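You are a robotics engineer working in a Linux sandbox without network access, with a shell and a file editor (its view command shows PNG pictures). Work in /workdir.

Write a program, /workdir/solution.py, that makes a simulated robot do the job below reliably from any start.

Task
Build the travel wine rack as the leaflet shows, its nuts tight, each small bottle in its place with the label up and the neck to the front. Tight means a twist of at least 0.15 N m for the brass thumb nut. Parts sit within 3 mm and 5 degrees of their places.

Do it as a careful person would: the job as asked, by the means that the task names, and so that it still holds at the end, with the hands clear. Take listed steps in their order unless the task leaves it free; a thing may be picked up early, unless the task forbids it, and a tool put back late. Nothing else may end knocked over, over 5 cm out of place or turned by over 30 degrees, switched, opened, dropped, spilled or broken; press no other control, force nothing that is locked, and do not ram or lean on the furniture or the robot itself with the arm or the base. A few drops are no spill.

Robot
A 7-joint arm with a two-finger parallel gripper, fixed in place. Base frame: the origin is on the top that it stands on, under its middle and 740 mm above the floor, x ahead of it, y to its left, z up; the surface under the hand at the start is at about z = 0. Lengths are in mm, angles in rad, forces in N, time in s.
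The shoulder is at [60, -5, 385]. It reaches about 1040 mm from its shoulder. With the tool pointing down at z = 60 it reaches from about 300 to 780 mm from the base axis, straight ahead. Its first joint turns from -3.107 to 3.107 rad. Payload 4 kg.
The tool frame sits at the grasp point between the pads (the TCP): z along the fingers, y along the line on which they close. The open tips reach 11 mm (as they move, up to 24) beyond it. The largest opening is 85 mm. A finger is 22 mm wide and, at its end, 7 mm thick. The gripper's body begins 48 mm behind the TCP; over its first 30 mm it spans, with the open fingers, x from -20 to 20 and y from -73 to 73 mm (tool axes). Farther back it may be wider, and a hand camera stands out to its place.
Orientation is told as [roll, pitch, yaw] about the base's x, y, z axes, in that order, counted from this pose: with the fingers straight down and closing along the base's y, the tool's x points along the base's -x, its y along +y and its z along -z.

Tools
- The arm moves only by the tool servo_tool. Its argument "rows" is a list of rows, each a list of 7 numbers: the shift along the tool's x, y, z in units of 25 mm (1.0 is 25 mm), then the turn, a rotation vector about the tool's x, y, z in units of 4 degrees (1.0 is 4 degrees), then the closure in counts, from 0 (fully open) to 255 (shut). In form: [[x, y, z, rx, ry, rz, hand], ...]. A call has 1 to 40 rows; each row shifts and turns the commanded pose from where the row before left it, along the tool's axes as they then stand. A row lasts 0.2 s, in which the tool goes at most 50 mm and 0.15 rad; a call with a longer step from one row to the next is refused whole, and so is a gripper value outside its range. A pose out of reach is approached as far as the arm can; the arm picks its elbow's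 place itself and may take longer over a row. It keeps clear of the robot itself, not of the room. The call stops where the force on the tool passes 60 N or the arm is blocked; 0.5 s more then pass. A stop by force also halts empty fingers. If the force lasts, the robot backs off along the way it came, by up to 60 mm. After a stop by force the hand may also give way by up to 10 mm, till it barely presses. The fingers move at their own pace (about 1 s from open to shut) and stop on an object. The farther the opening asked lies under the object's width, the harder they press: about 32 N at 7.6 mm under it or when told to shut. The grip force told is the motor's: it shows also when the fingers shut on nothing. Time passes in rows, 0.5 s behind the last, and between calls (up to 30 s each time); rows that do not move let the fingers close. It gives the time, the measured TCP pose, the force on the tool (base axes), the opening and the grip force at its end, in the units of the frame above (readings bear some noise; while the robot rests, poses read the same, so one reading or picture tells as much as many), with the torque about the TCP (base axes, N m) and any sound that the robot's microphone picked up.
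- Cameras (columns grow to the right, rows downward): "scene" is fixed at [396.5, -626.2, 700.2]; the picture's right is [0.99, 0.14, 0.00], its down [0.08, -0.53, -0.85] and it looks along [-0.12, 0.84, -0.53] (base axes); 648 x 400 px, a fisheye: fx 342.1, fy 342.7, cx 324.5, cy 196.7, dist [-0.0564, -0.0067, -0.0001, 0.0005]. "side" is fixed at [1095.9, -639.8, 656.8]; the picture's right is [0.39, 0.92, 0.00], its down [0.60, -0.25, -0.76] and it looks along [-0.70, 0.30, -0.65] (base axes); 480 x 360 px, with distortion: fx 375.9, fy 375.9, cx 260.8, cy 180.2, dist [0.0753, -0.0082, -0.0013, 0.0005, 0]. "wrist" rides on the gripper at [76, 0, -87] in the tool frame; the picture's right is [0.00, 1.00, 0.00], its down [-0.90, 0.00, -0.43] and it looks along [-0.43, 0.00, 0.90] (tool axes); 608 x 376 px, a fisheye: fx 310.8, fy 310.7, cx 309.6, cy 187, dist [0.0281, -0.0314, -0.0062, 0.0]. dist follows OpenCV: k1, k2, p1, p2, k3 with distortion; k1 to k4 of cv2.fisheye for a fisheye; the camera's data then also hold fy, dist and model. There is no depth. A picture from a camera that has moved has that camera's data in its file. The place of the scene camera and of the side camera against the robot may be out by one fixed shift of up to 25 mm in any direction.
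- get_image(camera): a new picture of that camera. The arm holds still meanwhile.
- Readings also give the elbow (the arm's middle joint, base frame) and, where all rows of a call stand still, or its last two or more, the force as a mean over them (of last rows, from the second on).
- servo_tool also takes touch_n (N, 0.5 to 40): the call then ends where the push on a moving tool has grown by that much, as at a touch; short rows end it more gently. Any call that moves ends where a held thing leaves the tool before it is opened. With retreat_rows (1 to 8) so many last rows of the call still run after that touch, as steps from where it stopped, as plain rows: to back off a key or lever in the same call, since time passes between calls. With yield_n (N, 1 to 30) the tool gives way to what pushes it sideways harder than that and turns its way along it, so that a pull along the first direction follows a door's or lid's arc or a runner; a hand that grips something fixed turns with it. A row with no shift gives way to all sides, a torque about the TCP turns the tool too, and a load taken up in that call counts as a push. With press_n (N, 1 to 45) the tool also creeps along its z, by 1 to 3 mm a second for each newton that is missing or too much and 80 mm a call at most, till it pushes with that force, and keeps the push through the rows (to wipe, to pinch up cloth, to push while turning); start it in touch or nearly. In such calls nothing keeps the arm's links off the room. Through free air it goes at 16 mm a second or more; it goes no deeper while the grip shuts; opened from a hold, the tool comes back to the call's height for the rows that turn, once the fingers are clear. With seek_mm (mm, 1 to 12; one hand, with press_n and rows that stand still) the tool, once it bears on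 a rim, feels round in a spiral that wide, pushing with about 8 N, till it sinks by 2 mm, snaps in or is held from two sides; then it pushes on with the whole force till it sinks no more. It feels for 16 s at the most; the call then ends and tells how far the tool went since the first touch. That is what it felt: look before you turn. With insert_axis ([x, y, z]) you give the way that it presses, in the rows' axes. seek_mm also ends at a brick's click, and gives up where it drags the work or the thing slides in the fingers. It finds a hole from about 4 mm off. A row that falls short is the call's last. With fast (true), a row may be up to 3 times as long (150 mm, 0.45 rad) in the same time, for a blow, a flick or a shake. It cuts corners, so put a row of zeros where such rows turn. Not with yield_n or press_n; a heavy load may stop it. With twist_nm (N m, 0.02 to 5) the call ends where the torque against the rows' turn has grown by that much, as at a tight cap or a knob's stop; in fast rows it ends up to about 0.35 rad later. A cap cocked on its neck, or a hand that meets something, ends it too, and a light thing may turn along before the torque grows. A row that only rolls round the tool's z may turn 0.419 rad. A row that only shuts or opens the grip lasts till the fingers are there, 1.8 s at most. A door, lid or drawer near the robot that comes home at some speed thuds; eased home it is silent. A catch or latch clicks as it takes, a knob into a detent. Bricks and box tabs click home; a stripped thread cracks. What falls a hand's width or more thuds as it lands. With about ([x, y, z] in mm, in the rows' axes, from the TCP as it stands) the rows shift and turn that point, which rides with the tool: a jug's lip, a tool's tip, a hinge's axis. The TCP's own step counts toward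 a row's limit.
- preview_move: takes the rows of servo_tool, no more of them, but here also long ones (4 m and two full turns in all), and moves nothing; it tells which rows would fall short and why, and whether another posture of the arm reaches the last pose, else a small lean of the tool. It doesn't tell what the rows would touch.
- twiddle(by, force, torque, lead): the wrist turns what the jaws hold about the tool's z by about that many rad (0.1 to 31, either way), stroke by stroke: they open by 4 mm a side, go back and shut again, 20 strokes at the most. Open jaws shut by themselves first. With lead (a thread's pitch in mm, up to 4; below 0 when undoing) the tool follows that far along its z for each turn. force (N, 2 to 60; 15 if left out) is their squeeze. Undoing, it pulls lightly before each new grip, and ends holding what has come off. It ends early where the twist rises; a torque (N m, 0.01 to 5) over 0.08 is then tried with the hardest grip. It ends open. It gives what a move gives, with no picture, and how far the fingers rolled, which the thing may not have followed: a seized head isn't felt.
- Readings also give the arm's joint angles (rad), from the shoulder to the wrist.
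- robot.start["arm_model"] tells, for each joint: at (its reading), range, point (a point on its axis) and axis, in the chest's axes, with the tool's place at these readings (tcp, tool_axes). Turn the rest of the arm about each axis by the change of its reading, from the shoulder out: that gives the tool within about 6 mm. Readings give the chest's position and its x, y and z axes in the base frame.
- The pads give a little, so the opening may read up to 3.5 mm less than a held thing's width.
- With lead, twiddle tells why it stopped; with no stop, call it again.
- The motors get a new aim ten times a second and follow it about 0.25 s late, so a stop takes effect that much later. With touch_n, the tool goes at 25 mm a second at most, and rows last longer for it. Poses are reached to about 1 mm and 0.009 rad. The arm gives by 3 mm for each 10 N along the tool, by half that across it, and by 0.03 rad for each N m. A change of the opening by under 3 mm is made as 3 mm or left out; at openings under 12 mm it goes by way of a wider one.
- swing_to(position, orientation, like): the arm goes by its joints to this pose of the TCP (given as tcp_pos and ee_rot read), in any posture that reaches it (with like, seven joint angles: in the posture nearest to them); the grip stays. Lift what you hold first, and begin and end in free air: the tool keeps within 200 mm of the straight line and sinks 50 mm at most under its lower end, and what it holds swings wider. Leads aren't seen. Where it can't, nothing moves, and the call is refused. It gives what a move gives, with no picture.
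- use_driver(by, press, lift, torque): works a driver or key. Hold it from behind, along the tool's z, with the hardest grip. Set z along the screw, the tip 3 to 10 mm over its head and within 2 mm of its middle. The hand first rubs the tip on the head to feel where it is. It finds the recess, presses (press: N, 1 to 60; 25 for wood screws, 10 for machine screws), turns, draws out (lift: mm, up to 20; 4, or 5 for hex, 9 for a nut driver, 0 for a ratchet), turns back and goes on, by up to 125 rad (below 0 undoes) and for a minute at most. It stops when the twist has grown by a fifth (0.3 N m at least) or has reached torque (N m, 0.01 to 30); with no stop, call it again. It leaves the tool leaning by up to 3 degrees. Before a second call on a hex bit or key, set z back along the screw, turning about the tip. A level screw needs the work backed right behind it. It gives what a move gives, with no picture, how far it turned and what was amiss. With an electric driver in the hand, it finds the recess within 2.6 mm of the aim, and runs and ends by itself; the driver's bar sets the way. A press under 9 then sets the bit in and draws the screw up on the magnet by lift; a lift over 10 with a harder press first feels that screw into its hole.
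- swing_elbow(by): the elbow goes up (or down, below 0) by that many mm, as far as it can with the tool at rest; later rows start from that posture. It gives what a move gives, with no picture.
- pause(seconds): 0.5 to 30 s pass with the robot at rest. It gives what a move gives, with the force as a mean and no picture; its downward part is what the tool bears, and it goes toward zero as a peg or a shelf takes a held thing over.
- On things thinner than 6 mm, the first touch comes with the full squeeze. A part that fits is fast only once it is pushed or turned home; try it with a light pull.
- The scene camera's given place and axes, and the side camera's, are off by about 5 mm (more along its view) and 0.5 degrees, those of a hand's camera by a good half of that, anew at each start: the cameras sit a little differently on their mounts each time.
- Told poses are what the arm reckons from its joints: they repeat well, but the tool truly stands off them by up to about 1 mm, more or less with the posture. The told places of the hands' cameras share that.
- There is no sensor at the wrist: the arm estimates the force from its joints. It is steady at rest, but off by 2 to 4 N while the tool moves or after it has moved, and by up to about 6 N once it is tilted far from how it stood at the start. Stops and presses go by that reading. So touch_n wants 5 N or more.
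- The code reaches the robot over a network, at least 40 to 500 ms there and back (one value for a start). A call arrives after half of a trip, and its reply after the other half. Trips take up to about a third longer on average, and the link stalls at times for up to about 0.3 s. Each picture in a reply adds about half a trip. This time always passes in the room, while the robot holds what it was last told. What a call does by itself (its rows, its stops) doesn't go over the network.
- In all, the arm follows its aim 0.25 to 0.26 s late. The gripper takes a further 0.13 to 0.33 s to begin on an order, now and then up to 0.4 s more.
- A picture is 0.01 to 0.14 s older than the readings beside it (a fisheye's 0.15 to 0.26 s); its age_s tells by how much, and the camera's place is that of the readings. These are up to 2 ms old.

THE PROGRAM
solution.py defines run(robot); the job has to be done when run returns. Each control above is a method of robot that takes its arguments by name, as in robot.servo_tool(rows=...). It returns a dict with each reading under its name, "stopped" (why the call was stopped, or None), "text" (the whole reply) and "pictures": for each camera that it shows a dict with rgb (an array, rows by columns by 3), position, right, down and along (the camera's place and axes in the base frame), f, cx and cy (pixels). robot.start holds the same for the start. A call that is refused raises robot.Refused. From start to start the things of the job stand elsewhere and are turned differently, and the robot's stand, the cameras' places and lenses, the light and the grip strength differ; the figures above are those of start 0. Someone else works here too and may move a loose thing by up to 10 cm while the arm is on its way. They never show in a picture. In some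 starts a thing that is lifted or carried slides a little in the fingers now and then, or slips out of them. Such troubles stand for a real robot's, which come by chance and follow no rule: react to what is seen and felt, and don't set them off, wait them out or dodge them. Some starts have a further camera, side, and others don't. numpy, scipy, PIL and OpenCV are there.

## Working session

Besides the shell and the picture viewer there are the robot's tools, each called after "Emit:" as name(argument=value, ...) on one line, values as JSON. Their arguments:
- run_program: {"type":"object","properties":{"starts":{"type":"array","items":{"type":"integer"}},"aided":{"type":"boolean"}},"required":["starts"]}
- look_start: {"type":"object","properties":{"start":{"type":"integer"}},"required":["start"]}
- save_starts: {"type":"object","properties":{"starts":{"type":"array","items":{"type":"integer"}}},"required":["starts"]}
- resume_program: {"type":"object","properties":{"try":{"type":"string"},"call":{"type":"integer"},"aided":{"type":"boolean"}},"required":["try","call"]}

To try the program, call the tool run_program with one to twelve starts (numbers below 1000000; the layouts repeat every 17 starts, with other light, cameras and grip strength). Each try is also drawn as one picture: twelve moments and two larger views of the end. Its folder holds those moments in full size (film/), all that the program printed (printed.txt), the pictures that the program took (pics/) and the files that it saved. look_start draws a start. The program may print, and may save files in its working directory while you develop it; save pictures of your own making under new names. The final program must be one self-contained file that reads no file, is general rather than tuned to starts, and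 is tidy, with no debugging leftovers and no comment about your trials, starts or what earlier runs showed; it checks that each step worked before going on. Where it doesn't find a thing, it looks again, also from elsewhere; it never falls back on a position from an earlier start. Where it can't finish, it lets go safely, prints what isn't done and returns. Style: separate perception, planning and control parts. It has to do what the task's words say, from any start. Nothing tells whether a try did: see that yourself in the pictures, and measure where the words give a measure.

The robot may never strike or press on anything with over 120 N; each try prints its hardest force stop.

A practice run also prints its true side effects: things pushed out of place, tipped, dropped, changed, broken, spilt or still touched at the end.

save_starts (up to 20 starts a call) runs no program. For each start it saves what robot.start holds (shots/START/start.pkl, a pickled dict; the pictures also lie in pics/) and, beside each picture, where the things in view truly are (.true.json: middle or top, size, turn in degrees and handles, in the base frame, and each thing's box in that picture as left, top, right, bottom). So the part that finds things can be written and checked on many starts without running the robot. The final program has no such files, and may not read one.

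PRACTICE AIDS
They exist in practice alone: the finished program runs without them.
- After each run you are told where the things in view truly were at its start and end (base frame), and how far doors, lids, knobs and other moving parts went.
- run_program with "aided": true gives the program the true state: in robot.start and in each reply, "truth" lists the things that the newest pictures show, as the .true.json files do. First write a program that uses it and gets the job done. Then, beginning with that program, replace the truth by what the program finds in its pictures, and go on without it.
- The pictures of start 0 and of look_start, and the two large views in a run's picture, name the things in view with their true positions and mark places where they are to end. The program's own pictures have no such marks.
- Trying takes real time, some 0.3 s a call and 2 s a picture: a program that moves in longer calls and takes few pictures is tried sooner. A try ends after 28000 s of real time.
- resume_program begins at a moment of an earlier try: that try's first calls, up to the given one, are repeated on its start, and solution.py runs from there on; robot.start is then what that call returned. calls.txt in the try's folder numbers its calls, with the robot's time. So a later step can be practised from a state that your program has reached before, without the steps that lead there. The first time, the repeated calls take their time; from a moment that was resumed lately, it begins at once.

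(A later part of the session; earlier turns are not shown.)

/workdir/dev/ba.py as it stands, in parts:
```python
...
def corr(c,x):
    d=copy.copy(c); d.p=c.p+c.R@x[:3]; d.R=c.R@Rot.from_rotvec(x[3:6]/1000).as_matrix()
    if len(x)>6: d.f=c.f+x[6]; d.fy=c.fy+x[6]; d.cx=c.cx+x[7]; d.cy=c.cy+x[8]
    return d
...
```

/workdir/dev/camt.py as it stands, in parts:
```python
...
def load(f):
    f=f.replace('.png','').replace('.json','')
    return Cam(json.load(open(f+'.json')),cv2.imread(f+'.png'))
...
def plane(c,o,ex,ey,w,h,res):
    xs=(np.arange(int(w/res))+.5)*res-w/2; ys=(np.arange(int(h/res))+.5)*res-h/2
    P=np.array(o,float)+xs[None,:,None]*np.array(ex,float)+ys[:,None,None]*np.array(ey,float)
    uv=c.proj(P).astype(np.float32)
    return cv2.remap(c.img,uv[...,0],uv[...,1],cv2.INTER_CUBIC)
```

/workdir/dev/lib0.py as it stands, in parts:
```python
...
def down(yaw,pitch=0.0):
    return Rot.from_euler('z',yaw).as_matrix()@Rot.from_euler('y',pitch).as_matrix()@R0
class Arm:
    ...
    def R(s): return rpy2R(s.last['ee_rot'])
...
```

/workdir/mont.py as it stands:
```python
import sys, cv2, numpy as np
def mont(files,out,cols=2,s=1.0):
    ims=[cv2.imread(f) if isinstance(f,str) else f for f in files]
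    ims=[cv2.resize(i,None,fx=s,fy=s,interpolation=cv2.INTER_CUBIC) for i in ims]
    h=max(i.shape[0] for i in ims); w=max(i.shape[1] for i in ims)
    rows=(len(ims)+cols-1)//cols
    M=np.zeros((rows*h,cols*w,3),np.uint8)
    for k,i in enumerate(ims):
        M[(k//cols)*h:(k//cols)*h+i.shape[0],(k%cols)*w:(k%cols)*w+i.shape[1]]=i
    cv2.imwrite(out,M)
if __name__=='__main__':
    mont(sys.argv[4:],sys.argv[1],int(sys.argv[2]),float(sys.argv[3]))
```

```bash
cd /workdir; head -c 9000 runs/006_start0/printed.txt | tr -s ' '; python3 - <<'E'
import glob,cv2,numpy as np
fs=sorted(glob.glob('runs/006_start0/pics/*wrist.png'))[1:]
I=[cv2.imread(f,0).astype(np.float32)[20:220,150:450] for f in fs]
print(cv2.phaseCorrelate(I[0],I[2]),cv2.phaseCorrelate(I[1],I[2]),(I[1]-I[2]).std())
E
```

```text
go [ 358. -259. 200.] [ 0. 0. 28.65] -> [ 357.6 -259.3 200.1] [ 0. 0.2 28.7] [-0.9, 0.2, -2.5]
[ 291.5 -296.3 287.3] [-0.4834 0.8755 -0.0022] 0.207
[ 291.7 -296.1 287.3] [-0.4831 0.8756 -0.0023] 0.197
pause [ 358. -259. 200.] [ 0. 0. 28.65] -> [ 357.9 -259.2 200. ] [-0.1 0.2 28.7] [-0.5, -0.4, -2.4]
[ 291.9 -295.9 287.3] [-0.4827 0.8759 -0.0018] 0.223
xyz [ 358.17 -258.77 200.13] [ 0. 0. 28.65] -> [ 357.9 -259.2 200. ] [-0.1 0.2 28.7] [-0.4, -0.3, -2.3]
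xyz [ 358.34 -258.54 200.26] [ 0. 0. 28.65] -> [ 359.1 -259.1 200. ] [-0.1 0.2 28.7] [-0.2, -0.9, -2.5]
xyz [ 358.51 -258.31 200.39] [ 0. 0. 28.65] -> [ 358.7 -258.4 200.4] [-0.1 0.2 28.7] [-0.3, -0.3, -1.7]
xyz [ 358.68 -258.08 200.52] [ 0. 0. 28.65] -> [ 358.8 -258.5 200.4] [-0.1 0.2 28.7] [-0.3, -0.3, -1.7]
xyz [ 358.85 -257.85 200.65] [ 0. 0. 28.65] -> [ 358.8 -258.5 200.4] [-0.1 0.2 28.7] [-0.2, -0.4, -1.7]
xyz [ 359.02 -257.62 200.78] [ 0. 0. 28.65] -> [ 359.5 -257.2 200.2] [-0.1 0.2 28.7] [-0.8, -0.6, -1.6]
xyz [ 359.19 -257.39 200.91] [ 0. 0. 28.65] -> [ 359.5 -257.2 200.3] [-0.1 0.2 28.7] [-0.7, -0.6, -1.7]
xyz [ 359.36 -257.16 201.04] [ 0. 0. 28.65] -> [ 359.8 -257.3 201.4] [-0.1 0.2 28.7] [-0.7, -0.5, -1.9]
xyz [ 359.53 -256.93 201.17] [ 0. 0. 28.65] -> [ 359.7 -257.3 201.2] [-0.1 0.2 28.7] [-0.6, -0.5, -1.8]
xyz [ 359.7 -256.7 201.3] [ 0. 0. 28.65] -> [ 360.5 -257.2 201.3] [-0.1 0.2 28.7] [-0.7, -0.2, -1.6]
xyz [ 359.87 -256.47 201.43] [ 0. 0. 28.65] -> [ 360.5 -256.3 201.4] [-0.1 0.2 28.7] [0.0, -0.6, -1.9]
xyz [ 360.04 -256.24 201.56] [ 0. 0. 28.65] -> [ 360.5 -256.3 201.3] [-0.1 0.2 28.7] [-0.1, -0.7, -1.9]
xyz [ 360.21 -256.01 201.69] [ 0. 0. 28.65] -> [ 361.3 -256. 201.2] [-0.1 0.2 28.7] [0.1, -0.1, -1.9]
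xyz [ 360.38 -255.78 201.82] [ 0. 0. 28.65] -> [ 361.3 -256. 201.2] [-0.1 0.2 28.7] [0.3, 0.1, -1.9]
xyz [ 360.55 -255.55 201.95] [ 0. 0. 28.65] -> [ 361.3 -256. 201.3] [-0.1 0.2 28.7] [0.2, -0.1, -1.8]
xyz [ 360.72 -255.32 202.08] [ 0. 0. 28.65] -> [ 361.1 -255.1 202.3] [-0.1 0.2 28.7] [0.7, -0.2, -1.9]
-xyz [ 360.55 -255.55 201.95] [ 0. 0. 28.65] -> [ 361.1 -255.1 202.2] [-0.1 0.2 28.7] [0.7, -0.4, -1.9]
-xyz [ 360.38 -255.78 201.82] [ 0. 0. 28.65] -> [ 361.2 -256. 201.9] [-0.1 0.2 28.7] [1.3, 0.2, -2.1]
-xyz [ 360.21 -256.01 201.69] [ 0. 0. 28.65] -> [ 361.2 -256. 202. ] [-0.1 0.2 28.7] [1.2, 0.2, -2.2]
-xyz [ 360.04 -256.24 201.56] [ 0. 0. 28.65] -> [ 360.9 -256.1 201.5] [-0.1 0.2 28.7] [1.8, 0.1, -1.3]
-xyz [ 359.87 -256.47 201.43] [ 0. 0. 28.65] -> [ 360.7 -256.2 201.4] [-0.1 0.2 28.7] [2.0, 0.0, -1.3]
-xyz [ 359.7 -256.7 201.3] [ 0. 0. 28.65] -> [ 360.8 -256.2 201.4] [-0.1 0.2 28.7] [1.9, 0.0, -1.4]
-xyz [ 359.53 -256.93 201.17] [ 0. 0. 28.65] -> [ 359.9 -257.6 201.3] [-0.1 0.2 28.7] [1.9, -0.1, -1.5]
-xyz [ 359.36 -257.16 201.04] [ 0. 0. 28.65] -> [ 359.9 -257.5 201.2] [-0.1 0.2 28.7] [1.9, -0.1, -1.4]
-xyz [ 359.19 -257.39 200.91] [ 0. 0. 28.65] -> [ 359.9 -257.5 201.3] [-0.1 0.2 28.7] [1.9, -0.1, -1.5]
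-xyz [ 359.02 -257.62 200.78] [ 0. 0. 28.65] -> [ 359.9 -257.5 201.2] [-0.1 0.2 28.7] [1.9, -0.1, -1.3]
-xyz [ 358.85 -257.85 200.65] [ 0. 0. 28.65] -> [ 358.9 -257.5 201.3] [-0.1 0.2 28.7] [2.0, 0.5, -1.2]
-xyz [ 358.68 -258.08 200.52] [ 0. 0. 28.65] -> [ 359.1 -258. 200.8] [-0.1 0.2 28.7] [1.3, 0.0, -1.0]
rz [ 358.68 -258.08 200.52] [ 0. 0. 28.76] -> [ 359.1 -258. 200.8] [-0.1 0.2 28.7] [1.2, -0.1, -1.0]
rz [ 358.68 -258.08 200.52] [ 0. 0. 28.87] -> [ 359.1 -258. 200.8] [-0.1 0.2 28.7] [1.3, 0.0, -1.1]
rz [ 358.68 -258.08 200.52] [ 0. 0. 28.98] -> [ 359.1 -258. 200.8] [-0.1 0.2 28.7] [1.4, -0.1, -1.0]
rz [ 358.68 -258.08 200.52] [ 0. 0. 29.09] -> [ 359.1 -258. 200.8] [-0.1 0.2 29.2] [1.4, -0.2, -1.0]
rz [ 358.68 -258.08 200.52] [ 0. 0. 29.2] -> [ 359.1 -258. 200.8] [-0.1 0.2 29.2] [1.3, -0.5, -1.1]
rz [ 358.68 -258.08 200.52] [ 0. 0. 29.31] -> [ 359.1 -258. 200.8] [-0.1 0.2 29.2] [1.3, -0.3, -1.0]
rz [ 358.68 -258.08 200.52] [ 0. 0. 29.42] -> [ 359.1 -258. 200.8] [-0.1 0.2 29.2] [1.1, -0.3, -0.9]
rz [ 358.68 -258.08 200.52] [ 0. 0. 29.53] -> [ 358.9 -258. 200.6] [-0.1 0.2 29.7] [1.3, -0.2, -0.7]
rz [ 358.68 -258.08 200.52] [ 0. 0. 29.64] -> [ 358.9 -258. 200.7] [-0.1 0.2 29.7] [1.3, -0.4, -0.8]
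rz [ 358.68 -258.08 200.52] [ 0. 0. 29.75] -> [ 358.9 -258. 200.6] [-0.1 0.2 29.7] [1.2, -0.3, -0.8]
rz [ 358.68 -258.08 200.52] [ 0. 0. 29.86] -> [ 358.9 -258. 200.6] [-0.1 0.2 29.7] [1.5, -0.2, -0.8]
rz [ 358.68 -258.08 200.52] [ 0. 0. 29.97] -> [ 358.9 -258. 200.6] [-0.1 0.2 29.7] [1.4, -0.2, -0.7]
rz [ 358.68 -258.08 200.52] [ 0. 0. 30.08] -> [ 358.9 -258. 200.6] [-0.1 0.2 30.2] [1.3, -0.2, -0.9]
rz [ 358.68 -258.08 200.52] [ 0. 0. 30.19] -> [ 358.9 -258. 200.6] [-0.1 0.2 30.2] [1.3, -0.2, -0.9]
-rz [ 358.68 -258.08 200.52] [ 0. 0. 30.08] -> [ 358.9 -258. 200.6] [-0.1 0.2 30.2] [1.2, -0.5, -1.1]
-rz [ 358.68 -258.08 200.52] [ 0. 0. 29.97] -> [ 358.9 -258. 200.6] [-0.1 0.2 30.2] [1.3, -0.2, -0.9]
-rz [ 358.68 -258.08 200.52] [ 0. 0. 29.86] -> [ 358.9 -258. 200.6] [-0.1 0.2 29.7] [1.0, -0.7, -0.9]
-rz [ 358.68 -258.08 200.52] [ 0. 0. 29.75] -> [ 358.9 -258. 200.6] [-0.1 0.2 29.7] [1.1, -0.6, -0.9]
-rz [ 358.68 -258.08 200.52] [ 0. 0. 29.64] -> [ 358.9 -258. 200.6] [-0.1 0.2 29.7] [1.0, -0.6, -1.0]
-rz [ 358.68 -258.08 200.52] [ 0. 0. 29.53] -> [ 358.9 -258. 200.6] [-0.1 0.2 29.7] [0.8, -0.6, -1.1]
-rz [ 358.68 -258.08 200.52] [ 0. 0. 29.42] -> [ 358.9 -258. 200.6] [-0.1 0.2 29.7] [1.1, -0.8, -1.0]
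-rz [ 358.68 -258.08 200.52] [ 0. 0. 29.31] -> [ 358.8 -258. 200.5] [-0.1 0.2 29.2] [1.0, -0.9, -0.8]
-rz [ 358.68 -258.08 200.52] [ 0. 0. 29.2] -> [ 358.9 -258. 200.6] [-0.1 0.2 29.2] [1.0, -1.0, -0.9]
-rz [ 358.68 -258.08 200.52] [ 0. 0. 29.09] -> [ 358.9 -258. 200.6] [-0.1 0.2 29.2] [1.0, -1.1, -0.7]
-rz [ 358.68 -258.08 200.52] [ 0. 0. 28.98] -> [ 358.9 -258. 200.6] [-0.1 0.2 29.2] [1.0, -0.9, -0.7]
-rz [ 358.68 -258.08 200.52] [ 0. 0. 28.87] -> [ 358.9 -258. 200.6] [-0.1 0.2 28.7] [0.9, -0.2, -1.0]
-rz [ 358.68 -258.08 200.52] [ 0. 0. 28.76] -> [ 358.8 -258. 200.5] [-0.1 0.2 28.7] [1.0, -0.4, -1.1]
-rz [ 358.68 -258.08 200.52] [ 0. 0. 28.65] -> [ 358.9 -258. 200.5] [-0.1 0.2 28.7] [1.0, -0.4, -1.0]
ry [ 358.68 -258.08 200.52] [ 0. 0.11 28.65] -> [ 358.9 -258. 200.5] [-0.1 0.2 28.7] [1.1, -0.4, -1.1]
ry [ 358.68 -258.08 200.52] [ 0. 0.22 28.65] -> [ 358.8 -258.1 200.5] [-0.1 0.2 28.7] [1.1, -0.4, -1.1]
ry [ 358.68 -258.08 200.52] [ 0. 0.33 28.65] -> [ 358.9 -258.1 200.5] [-0.1 0.2 28.7] [0.9, -0.4, -0.8]
ry [ 358.68 -258.08 200.52] [ 0. 0.44 28.65] -> [ 358.9 -258. 200.5] [-0.1 0.2 28.7] [0.9, -0.4, -0.9]
ry [ 358.68 -258.08 200.52] [-0. 0.55 28.65] -> [ 359. -258. 200.5] [ 0.1 0.7 28.7] [1.3, -0.3, -0.8]
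ry [ 358.68 -258.08 200.52] [-0. 0.66 28.65] -> [ 359. -258. 200.5] [ 0.1 0.7 28.7] [1.1, -0.3, -1.0]
ry [ 358.68 -258.08 200.52] [-0. 0.77 28.65] -> [ 359. -258. 200.5] [ 0.1 0.7 28.7] [1.3, -0.3, -0.9]
ry [ 358.68 -258.08 200.52] [ 0. 0.88 28.65] -> [ 359. -258. 200.5] [ 0.1 0.7 28.7] [1.2, -0.2, -0.8]
ry [ 358.68 -258.08 200.52] [ 0. 0.99 28.65] -> [ 359. -258. 200.5] [ 0.1 0.7 28.7] [1.2, -0.3, -0.9]
ry [ 358.68 -258.08 200.52] [-0. 1.1 28.65] -> [ 359.1 -258. 200.5] [ 0.3 1.1 28.7] [1.8, -0.1, -0.6]
ry [ 358.68 -258.08 200.52] [-0. 1.21 28.65] -> [ 359.1 -258. 200.5] [ 0.3 1.1 28.7] [1.8, 0.0, -0.7]
ry [ 358.68 -258.08 200.52] [ 0. 1.32 28.65] -> [ 359.1 -257.9 200.5] [-0.2 1.3 28.7] [1.4, -0.9, -0.9]
ry [ 358.68 -258.08 200.52] [ 0. 1.43 28.65] -> [ 359.1 -257.9 200.5] [-0.2 1.3 28.7] [1.6, -0.9, -0.9]
ry [ 358.68 -258.08 200.52] [ 0. 1.54 28.65] -> [ 359.1 -257.9 200.5] [-0.2 1.3 28.7] [1.6, -1.0, -0.9]
go [ 358. -259. 200.] [ 0. 0. 143.24] -> [ 357.9 -259.2 200.5] [1.000e-01 0.000e+00 1.433e+02] [0.3, -0.2, 0.6]
rz [ 358. -259. 200.] [ 0. 0. 143.35] -> [ 357.9 -259.3 200.6] [1.000e-01 0.000e+00 1.431e+02] [0.2, -0.1, 0.6]
rz [ 358. -259. 200.] [ 0. 0. 143.46] -> [ 357.9 -259.3 200.6] [1.000e-01 0.000e+00 1.436e+02] [-0.1, -0.1, 1.0]
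rz [ 358. -259. 200.] [ 0. 0. 143.57] -> [ 357.9 -259.3 200.5] [1.000e-01 0.000e+00 1.436e+02] [0.1, -0.2, 0.9]
rz [ 358. -259. 200.] [ 0. 0. 143.68] -> [ 357.9 -259.3 200.5] [1.000e-01 0.000e+00 1.436e+02] [0.1, -0.2, 1.0]
rz [ 358. -259. 200.] [ 0. 0. 143.79] -> [ 358. -259.3 200.5] [1.000e-01 0.000e+00 1.436e+02] [0.1, -0.2, 1.1]
rz [ 358. -259. 200.] [ 0. 0. 143.9] -> [ 358. -259.3 200.5] [1.000e-01 0.000e+00 1.436e+02] [0.0, -0.3, 0.9]
rz [ 358. -259. 200.] [ 0. 0.((1.4355069074469782, 0.25636941367048394), 0.9094053304036458) ((0.2047673630663951, -0.06012725830690613), 0.9564078426043192) 3.632207
```

```bash
cd /workdir; cat > dev/e5.py <<'E'
def run(robot):
    a=Arm(robot)
    p=a.p; R=a.R
    Z=[[0,0,0,0,0,0,0]]
    def rows(p1,R1):
        nonlocal p,R
        r=a.rows(p1,R1,p0=p,R0_=R); p=np.array(p1,float);R=R1; return r
    def do(r): a.last=robot.servo_tool(rows=r)
    def e(): return np.concatenate([a.p-p,np.degrees(Rot.from_matrix(a.R@R.T).as_rotvec())])
    rng=np.random.default_rng(0)
    out={}
    for i in range(10):
        P=np.array([358,-259,200])+rng.uniform(-30,30,3); Q=down(rng.uniform(0,1))
        do(rows(P,Q)+Z*4); out.setdefault('plain',[]).append(e())
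        for k,(d,an) in enumerate(((1.5,.7),(3,1.5),(6,3))):
            do(rows(P+d,Rot.from_rotvec(np.radians([an]*3)).as_matrix()@Q)+Z*2+rows(P,Q)+Z*4); out.setdefault(k,[]).append(e())
        do(Z*10); out.setdefault('wait',[]).append(e())
        do(rows(P-[0,0,15],Q)+Z*4); out.setdefault('down',[]).append(e())
    np.set_printoptions(precision=2,suppress=True)
    for k,v in out.items(): print(k,np.mean(v,0),np.std(v,0))
    print(np.array(out[1])); print(np.array(out['down']))
E
cat dev/lib0.py dev/e5.py > solution.py
```

```text
(no output)
```

Emit:
run_program(starts=[0], aided=true)

```text
start 0: the program ran to its end; ended at 127 s after 60 calls; force stops 0; side effects: none; picture: runs/007_start0/film.png
truly, at the start (base frame, mm): marble rack base middle [358.0, -259.0, 68.0], turned -151.0 degrees; small green-labelled bottle middle [-63.0, -290.0, 30.0], turned -179.0 degrees; small red-labelled bottle middle [11.0, -285.0, 30.0], turned 1.0 degrees; small blue-labelled bottle middle [85.0, -288.0, 30.0], turned -179.0 degrees; walnut rail middle [41.0, -424.0, 20.0], turned 1.0 degrees; brass spacer middle [151.0, -216.0, 31.0], turned 1.0 degrees; walnut rail middle [41.0, -478.0, 20.0], turned 1.0 degrees; brass spacer middle [151.0, -266.0, 31.0], turned 1.0 degrees; small white-labelled bottle middle [783.0, -270.0, 30.0], turned 0.0 degrees; small purple-labelled bottle middle [709.0, -274.0, 30.0], turned 180.0 degrees; small yellow-labelled bottle middle [635.0, -270.0, 30.0], turned 0.0 degrees; walnut rail middle [681.0, -409.0, 20.0], turned 0.0 degrees; brass spacer middle [569.0, -202.0, 31.0], turned 0.0 degrees; walnut rail middle [681.0, -463.0, 20.0], turned 0.0 degrees; brass spacer middle [569.0, -252.0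, 31.0], turned 0.0 degrees; brass thumb nut middle [152.0, -316.0, 16.0], turned 1.0 degrees
truly, at the end (base frame, mm): marble rack base middle [358.0, -259.0, 68.0], turned -151.0 degrees; small green-labelled bottle middle [-63.0, -290.0, 30.0], turned -179.0 degrees; small red-labelled bottle middle [11.0, -285.0, 30.0], turned 1.0 degrees; small blue-labelled bottle middle [85.0, -288.0, 30.0], turned -179.0 degrees; walnut rail middle [41.0, -424.0, 20.0], turned 1.0 degrees; brass spacer middle [151.0, -216.0, 31.0], turned 1.0 degrees; walnut rail middle [41.0, -478.0, 20.0], turned 1.0 degrees; brass spacer middle [151.0, -266.0, 31.0], turned 1.0 degrees; small white-labelled bottle middle [783.0, -270.0, 30.0], turned 0.0 degrees; small purple-labelled bottle middle [709.0, -274.0, 30.0], turned 180.0 degrees; small yellow-labelled bottle middle [635.0, -270.0, 30.0], turned 0.0 degrees; walnut rail middle [681.0, -409.0, 20.0], turned 0.0 degrees; brass spacer middle [569.0, -202.0, 31.0], turned 0.0 degrees; walnut rail middle [681.0, -463.0, 20.0], turned 0.0 degrees; brass spacer middle [569.0, -252.0, 31.0], turned 0.0 degrees; brass thumb nut middle [152.0, -316.0, 16.0], turned 1.0 degrees
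plain [ 0.   -0.04  0.49  0.    0.05  0.04] [0.16 0.28 0.26 0.09 0.1  0.1 ]
0 [ 0.09 -0.02  0.72  0.04  0.06  0.11] [0.27 0.17 0.23 0.13 0.11 0.06]
1 [-0.12  0.04  0.67 -0.02  0.13  0.09] [0.32 0.25 0.29 0.1  0.09 0.12]
2 [-0.08  0.13  0.76  0.05  0.12  0.07] [0.2  0.26 0.32 0.11 0.12 0.11]
wait [-0.11  0.14  0.7   0.06  0.12  0.07] [0.18 0.27 0.3  0.11 0.12 0.11]
down [-0.04  0.02  0.54  0.05  0.12  0.07] [0.19 0.37 0.26 0.11 0.12 0.11]
[[-0.02 -0.29  0.14 -0.12  0.17  0.26]
 [-0.2   0.53  0.9   0.02  0.32 -0.09]
 [-0.42  0.3   1.15  0.11  0.17 -0.04]
 [-0.44  0.18  0.72 -0.12  0.04  0.25]
 [ 0.71 -0.19  0.92  0.21  0.09  0.08]
 [-0.2   0.14  0.56 -0.02  0.13 -0.07]
 [ 0.08  0.08  0.87 -0.08  0.19  0.07]
 [-0.13 -0.23  0.29 -0.11 -0.04  0.23]
 [-0.31 -0.09  0.48 -0.04  0.11  0.1 ]
 [-0.25 -0.07  0.66 -0.04  0.11  0.07]]
[[ 0.08 -0.39  0.84 -0.11 -0.    0.14]
 [-0.2  -0.37  0.4   0.14  0.28 -0.03]
 [ 0.18 -0.2   0.75  0.17  0.    0.07]
 [ 0.06 -0.42  0.62 -0.04  0.23 -0.09]
 [ 0.11 -0.19  0.22  0.16  0.2   0.25]
 [-0.1   0.24  0.56 -0.02  0.13 -0.07]
 [-0.22  0.18  0.27  0.16  0.03  0.01]
 [ 0.27  0.17  0.19  0.12  0.17  0.12]
 [-0.31  0.71  0.98  0.04 -0.11  0.1 ]
 [-0.25  0.43  0.56 -0.1   0.27  0.18]]
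```

```bash
cd /workdir; cat > dev/lib1.py <<'E'
import numpy as np, cv2, pickle, json
from scipy.spatial.transform import Rotation as Rot
R0=np.diag([-1.,1.,-1.])
def rpy2R(r): return Rot.from_euler('xyz',r).as_matrix()@R0
def R2rpy(R): return Rot.from_matrix(R@R0).as_euler('xyz')
def down(yaw,pitch=0.0,roll=0.0):
    return Rot.from_euler('xyz',[roll,pitch,yaw]).as_matrix()@R0
class Arm:
    def __init__(s,robot):
        s.r=robot; s.last=robot.start; s.hand=0; s.sync()
    def sync(s): s.cp=s.p; s.cR=s.R
    @property
    def p(s): return np.array(s.last['tcp_pos'],float)
    @property
    def R(s): return rpy2R(s.last['ee_rot'])
    def err(s): return np.round(np.concatenate([s.p-s.cp,np.degrees(Rot.from_matrix(s.R@s.cR.T).as_rotvec())]),2)
    def rows(s,p,R,step=45.,ang=0.14):
        p0=s.cp; Ra=s.cR
        rv=Rot.from_matrix(Ra.T@R).as_rotvec(); d=np.array(p,float)-p0
        n=max(1,int(np.ceil(max(np.linalg.norm(d)/step,np.linalg.norm(rv)/ang))))
        out=[]
        for i in range(n):
            Ri=Ra@Rot.from_rotvec(rv*i/n).as_matrix()
            out.append([float(v) for v in list(Ri.T@d/n/25.)+list(rv/n/np.radians(4))]+[s.hand])
        s.cp=np.array(p,float); s.cR=R
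        return out
    def send(s,rows,**kw):
        for i in range(0,len(rows),40):
            s.last=s.r.servo_tool(rows=rows[i:i+40],**kw)
            if s.last['stopped']: print('stopped',s.last['stopped']); s.sync(); break
        return s.last
    def Z(s,n): return [[0,0,0,0,0,0,s.hand]]*n
    def go(s,p,R=None,step=45.,rest=0,**kw):
        R=s.cR if R is None else R
        return s.send(s.rows(p,R,step)+s.Z(rest),**kw)
    def fine(s,p,R=None,tol=.25,atol=.08,tries=12):
        R=s.cR if R is None else R; p=np.array(p,float)
        s.go(p,R,rest=4)
        for i in range(tries):
            e=s.err(); bad=np.abs(e)>[tol,tol,1,.3,.3,atol]
            if not bad.any(): break
            big=np.abs(e)>[.6,.6,1,.3,.3,.3]
            s.cp=s.cp+e[:3]*big[:3]*.7; s.cR=Rot.from_rotvec(np.radians(e[3:]*big[3:]*.7)).as_matrix()@s.cR
            d=bad*np.random.uniform(2,5,6)*np.random.choice([-1,1],6)*[1,1,1,.4,.4,.4]; d[2]=abs(d[2])
            s.send(s.rows(p+d[:3],Rot.from_rotvec(np.radians(d[3:])).as_matrix()@R)+s.Z(1)+s.rows(p,R)+s.Z(4))
        print('fine',i,s.err())
    def grip(s,h,n=1):
        s.hand=h
        s.last=s.r.servo_tool(rows=s.Z(n)); return s.last
    def pic(s,c='wrist'):
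        return s.r.get_image(camera=c)['pictures'][c]
    def show(s,tag=''):
        l=s.last; print(tag,l['t'],l['tcp_pos'],s.err(),l['contact_force'],l['wrist_torque'],l['gripper_width'],l['grip_force'],l['stopped'],l.get('sound',''))
def camgo(a,cp,R,rest=6):
    a.go(np.array(cp,float)-R@np.array([76,0,-87.]),R,rest=rest)
def lookat(a,T,R,d):
    camgo(a,np.array(T,float)-R@np.array([-.43,0,.9])*d,R); return a.pic()
E
cat > dev/e6.py <<'E'
def run(robot):
    a=Arm(robot)
    for y in (0,.8,1.6,2.4,3.2,4.0,4.8):
        a.go([358,-259,250],down(y,.15),rest=6); a.pic()
    c,s=np.cos(np.radians(29)),np.sin(np.radians(29))
    for y in (np.radians(29)+np.pi,np.radians(29)):
        a.go([358,-259,230],down(np.pi/2+.5))
        sg=1 if y<3 else -1
        for off,z,pit in ((0,165,0),(50,180,0),(0,200,.4),(-30,200,-.3)):
            a.go([358+sg*c*(118+off),-259+sg*s*(118+off),z],down(y,pit),rest=6); a.pic()
        a.go([358,-259,230])
    a.go([100,-380,200],down(0))
    for y in (0,.8,1.6,2.4,3.2,4.0):
        lookat(a,[130,-380,20],down(y,.2),230)
    for T in ([41,-424,35],[151,-266,57],[152,-316,27],[11,-285,54]):
        for y in (3.2,1.6,0):
            a.go([T[0],T[1],200],down(y,.1))
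            lookat(a,T,down(y,.1),150)
            a.go(a.cp+[0,0,80])
E
cat dev/lib1.py dev/e6.py > solution.py
```

```text
(no output)
```

Emit:
run_program(starts=[0], aided=true)

```text
start 0: the program ran to its end; ended at 129 s after 95 calls; force stops 0; side effects: none; picture: runs/008_start0/film.png
truly, at the start (base frame, mm): marble rack base middle [358.0, -259.0, 68.0], turned -151.0 degrees; small green-labelled bottle middle [-63.0, -290.0, 30.0], turned -179.0 degrees; small red-labelled bottle middle [11.0, -285.0, 30.0], turned 1.0 degrees; small blue-labelled bottle middle [85.0, -288.0, 30.0], turned -179.0 degrees; walnut rail middle [41.0, -424.0, 20.0], turned 1.0 degrees; brass spacer middle [151.0, -216.0, 31.0], turned 1.0 degrees; walnut rail middle [41.0, -478.0, 20.0], turned 1.0 degrees; brass spacer middle [151.0, -266.0, 31.0], turned 1.0 degrees; small white-labelled bottle middle [783.0, -270.0, 30.0], turned 0.0 degrees; small purple-labelled bottle middle [709.0, -274.0, 30.0], turned 180.0 degrees; small yellow-labelled bottle middle [635.0, -270.0, 30.0], turned 0.0 degrees; walnut rail middle [681.0, -409.0, 20.0], turned 0.0 degrees; brass spacer middle [569.0, -202.0, 31.0], turned 0.0 degrees; walnut rail middle [681.0, -463.0, 20.0], turned 0.0 degrees; brass spacer middle [569.0, -252.0, 31.0], turned 0.0 degrees; brass thumb nut middle [152.0, -316.0, 16.0], turned 1.0 degrees
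truly, at the end (base frame, mm): marble rack base middle [358.0, -259.0, 68.0], turned -151.0 degrees; small green-labelled bottle middle [-63.0, -290.0, 30.0], turned -179.0 degrees; small red-labelled bottle middle [11.0, -285.0, 30.0], turned 1.0 degrees; small blue-labelled bottle middle [85.0, -288.0, 30.0], turned -179.0 degrees; walnut rail middle [41.0, -424.0, 20.0], turned 1.0 degrees; brass spacer middle [151.0, -216.0, 31.0], turned 1.0 degrees; walnut rail middle [41.0, -478.0, 20.0], turned 1.0 degrees; brass spacer middle [151.0, -266.0, 31.0], turned 1.0 degrees; small white-labelled bottle middle [783.0, -270.0, 30.0], turned 0.0 degrees; small purple-labelled bottle middle [709.0, -274.0, 30.0], turned 180.0 degrees; small yellow-labelled bottle middle [635.0, -270.0, 30.0], turned 0.0 degrees; walnut rail middle [681.0, -409.0, 20.0], turned 0.0 degrees; brass spacer middle [569.0, -202.0, 31.0], turned 0.0 degrees; walnut rail middle [681.0, -463.0, 20.0], turned 0.0 degrees; brass spacer middle [569.0, -252.0, 31.0], turned 0.0 degrees; brass thumb nut middle [152.0, -316.0, 16.0], turned 1.0 degrees
```

```bash
cd /workdir; sed -i "s/for sel in (.*):/for sel in (sys.argv[1:],):/" dev/ba.py; python3 dev/ba.py 008; python3 - <<'E'
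import glob,cv2
from mont import mont
fs=sorted(glob.glob('runs/008_start0/pics/*wrist.png'))[1:]
ims=[]
for f in fs:
    i=cv2.imread(f); cv2.putText(i,f[-13:-10],(5,20),0,.7,(0,255,255),2); ims.append(i)
mont(ims,'v/a.png',5,.64)
E
```

```text
['008'] 258 13252 [-1.04 -2.27 -2.11 -5.19  0.73  2.37] 0.7482905494299275 0.32185600199146247
['008'] 258 13252 [-1.04 -2.35 -1.98 -3.66  0.39  2.38 -0.09 -0.11 -0.51] 0.7482905494299275 0.3200803977957315
```

View /workdir/v/a.png

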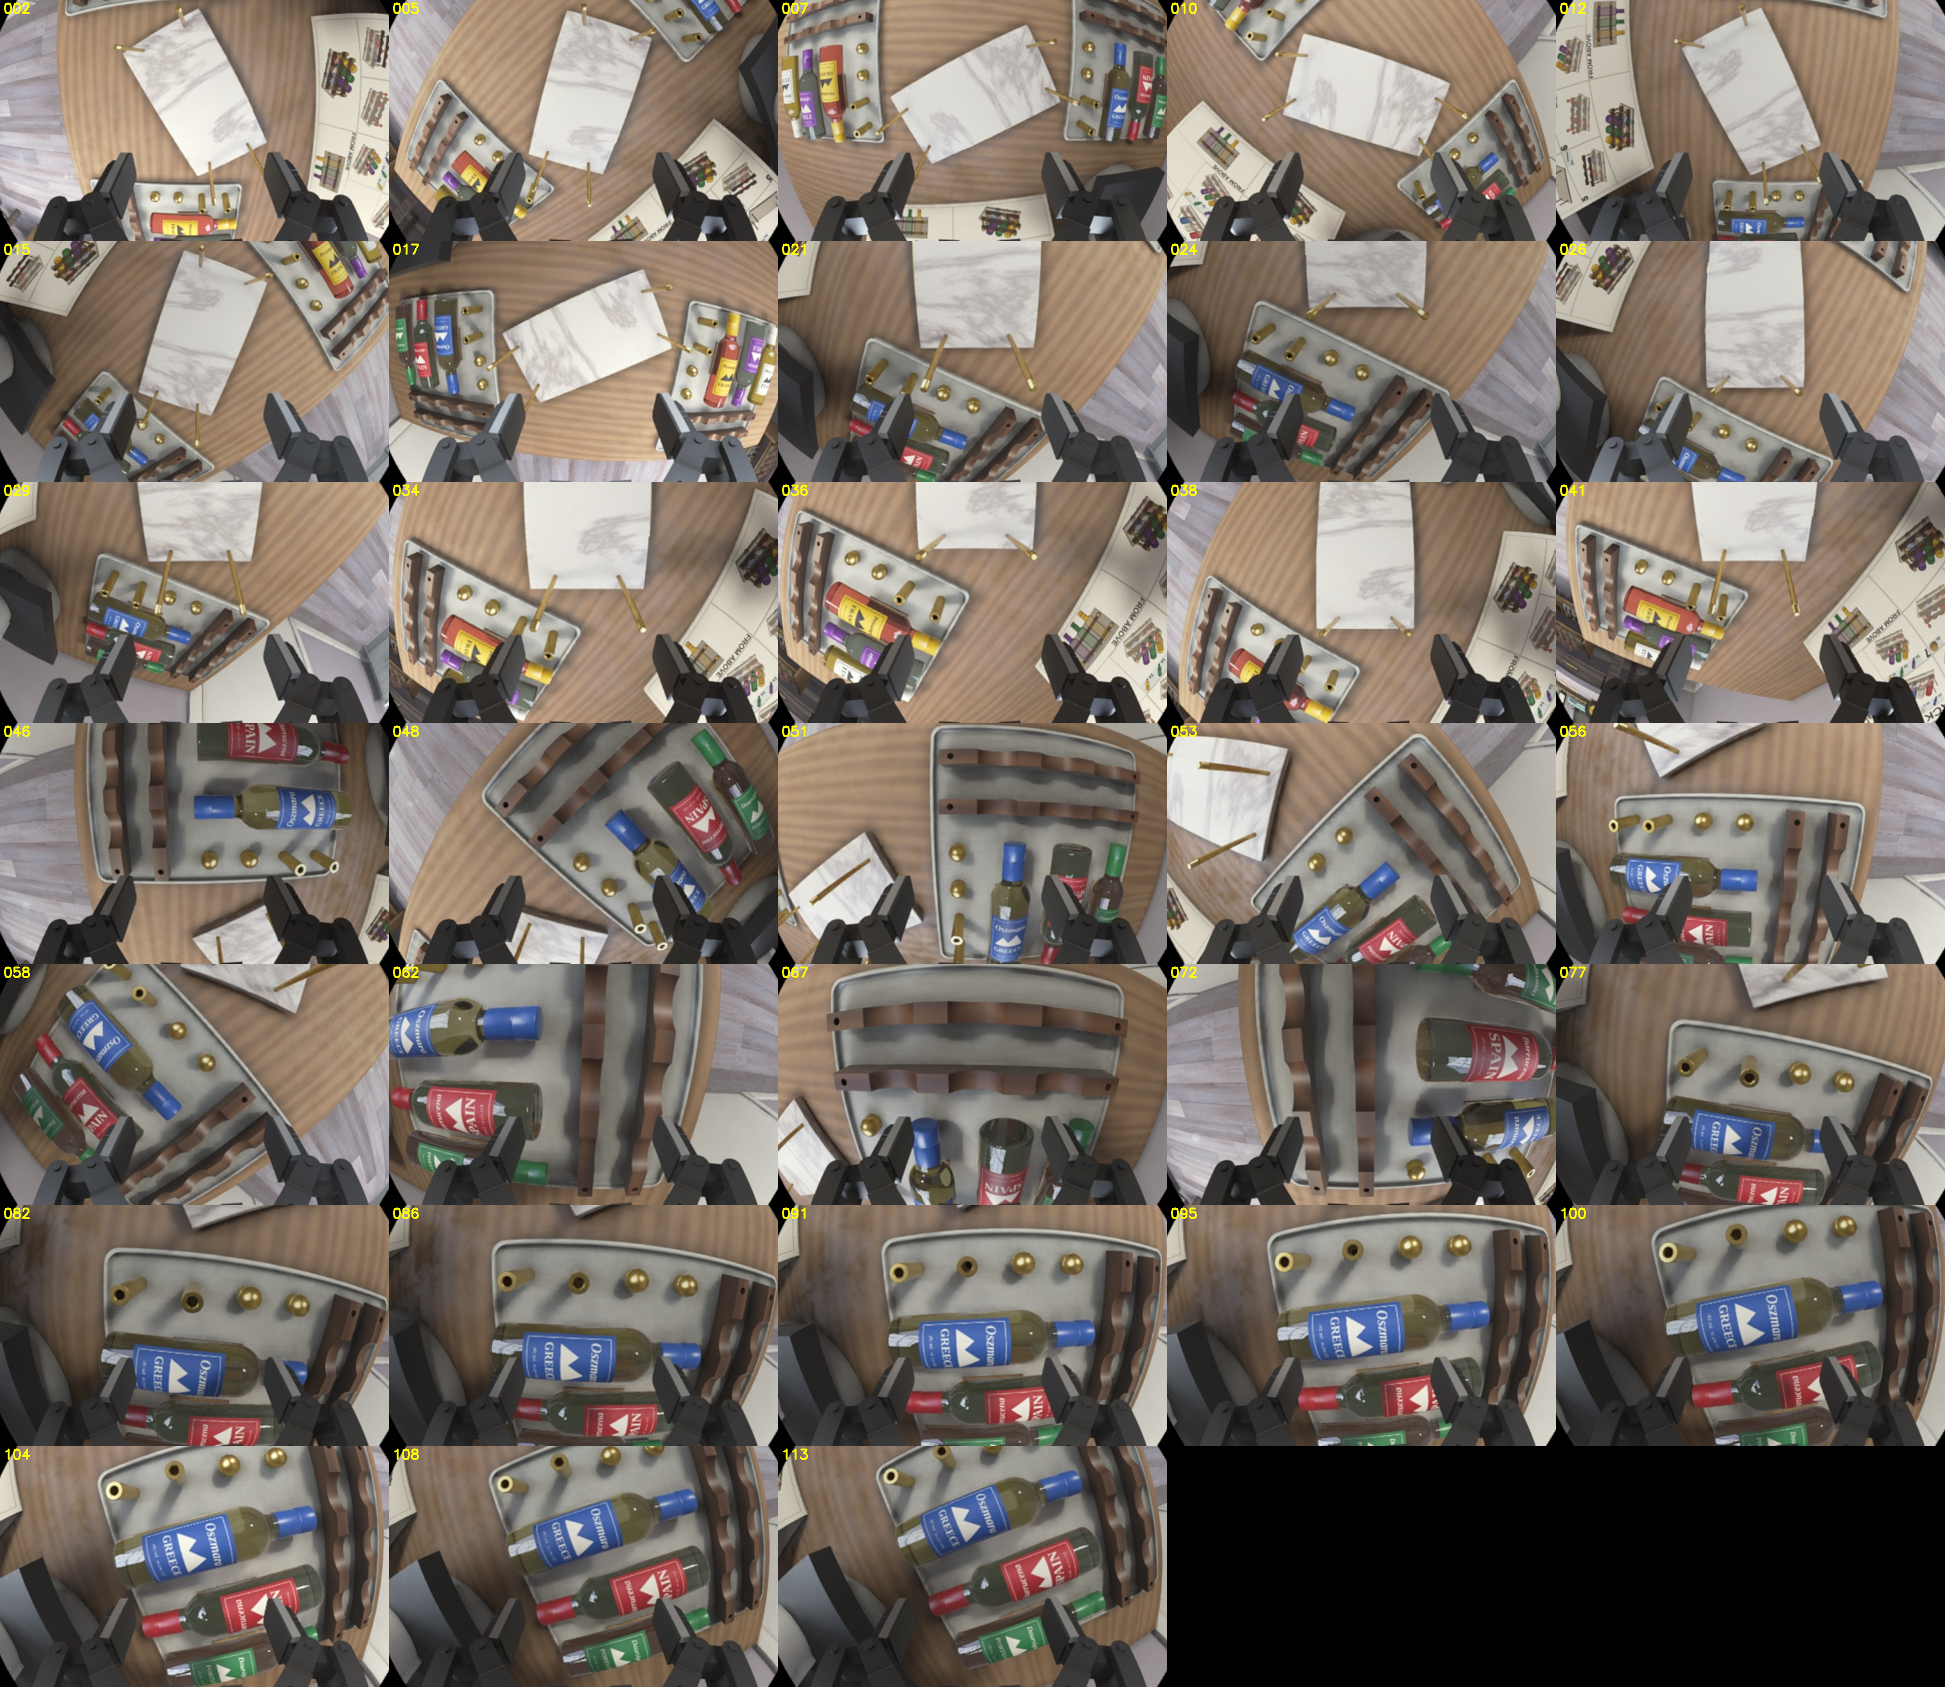

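```bash
cd /workdir; cat runs/008_start0/printed.txt | cut -c1-300 | head -5; cat > dev/crop.py <<'E'
import sys; sys.path.insert(0,'dev')
from ba import *
sys.path.insert(0,'.')
from mont import mont
X0=np.array([-1.04,-2.27,-2.11,-5.19,.73,2.37])
def L(run,n,x=X0): return corr(load(glob.glob(f'runs/{run:03d}_*/pics/{n:03d}_wrist.png')[0]),x)
def persp(c,T,size,px=320,up=(0,0,1)):
    T=np.array(T,float); z=T-c.p; z/=np.linalg.norm(z); ex=np.cross(z,up); ex/=np.linalg.norm(ex); ey=np.cross(z,ex)
    return plane(c,T,ex,ey,size,size,size/px)
E
python3 - <<'E'
import sys; sys.path.insert(0,'dev')
from crop import *
c,s=np.cos(np.radians(29)),np.sin(np.radians(29))
rod=lambda a,b:[358+c*a-s*b,-259+s*a+c*b,136]
ims=[persp(L(8,n),rod(a,b),32) for n,a,b in ((21,-118,40),(21,-118,-40),(24,-118,40),(29,-118,40),(34,118,40),(41,118,-40))]
ims+=[persp(L(8,n),T,40) for n,T in ((46,[159,-422,35]),(56,[159,-422,35]),(46,[151,-266,50]),(82,[151,-266,57]),(46,[152,-316,16]),(86,[152,-316,16]))]
ims+=[persp(L(4,n),T,40) for n,T in ((44,[153,-366,16]),(44,[152,-316,16]),(41,[153,-366,16]),(34,[153,-366,16]),(41,[159,-476,35]),(44,[151,-266,50]))]
mont(ims,'v/a.png',6,1)
E
```

```text
(no output)
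```

View /workdir/v/a.png

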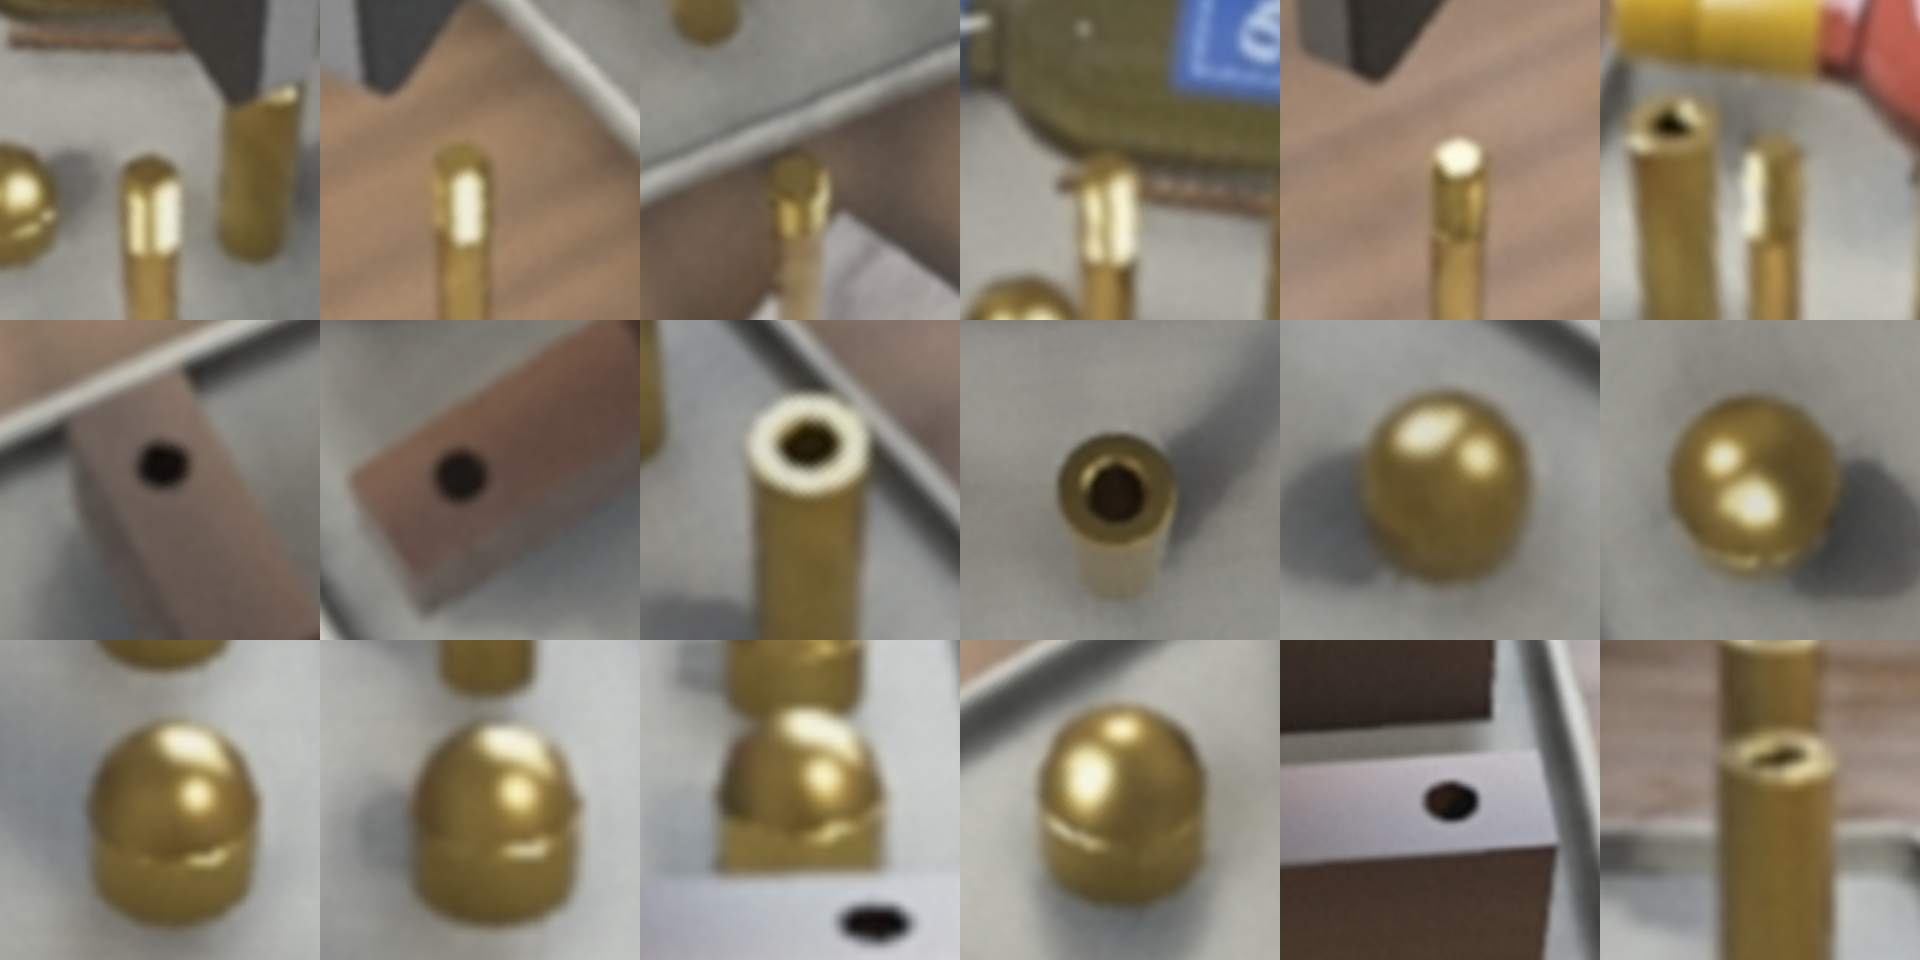

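```bash
cd /workdir; python3 - <<'E'
import sys; sys.path.insert(0,'dev')
from crop import *
def grid(im,w,h,res,step=10):
    im=im.copy()
    for k in range(-int(w/2/step),int(w/2/step)+1):
        x=int(round((k*step+w/2)/res)); cv2.line(im,(x,0),(x,12),(0,255,255),1); cv2.putText(im,str(k*step),(x+2,24),0,.4,(0,255,255),1)
    for k in range(-int(h/2/step),int(h/2/step)+1):
        y=int(round((k*step+h/2)/res)); cv2.line(im,(0,y),(12,y),(0,255,255),1); cv2.putText(im,str(k*step),(14,y+4),0,.4,(0,255,255),1)
    return im
a=np.radians(1); ex=np.array([np.cos(a),np.sin(a),0]); ey=np.array([-np.sin(a),np.cos(a),0])
r=.15
ims=[grid(plane(L(4,39),np.array([41,-478,20])-8*ey,ex,[0,0,-1],280,44,r),280,44,r),
grid(plane(L(8,67),[41,-424,35],ex,-ey,280,40,r),280,40,r),
grid(plane(L(8,100),[85,-288,29.5],-ey,-ex,280,70,r),280,70,r),
grid(plane(L(8,100),[85,-288,54],-ey,-ex,280,60,r),280,60,r)]
cv2.imwrite('v/a.png',np.vstack(ims))
E
```

```text
(no output)
```

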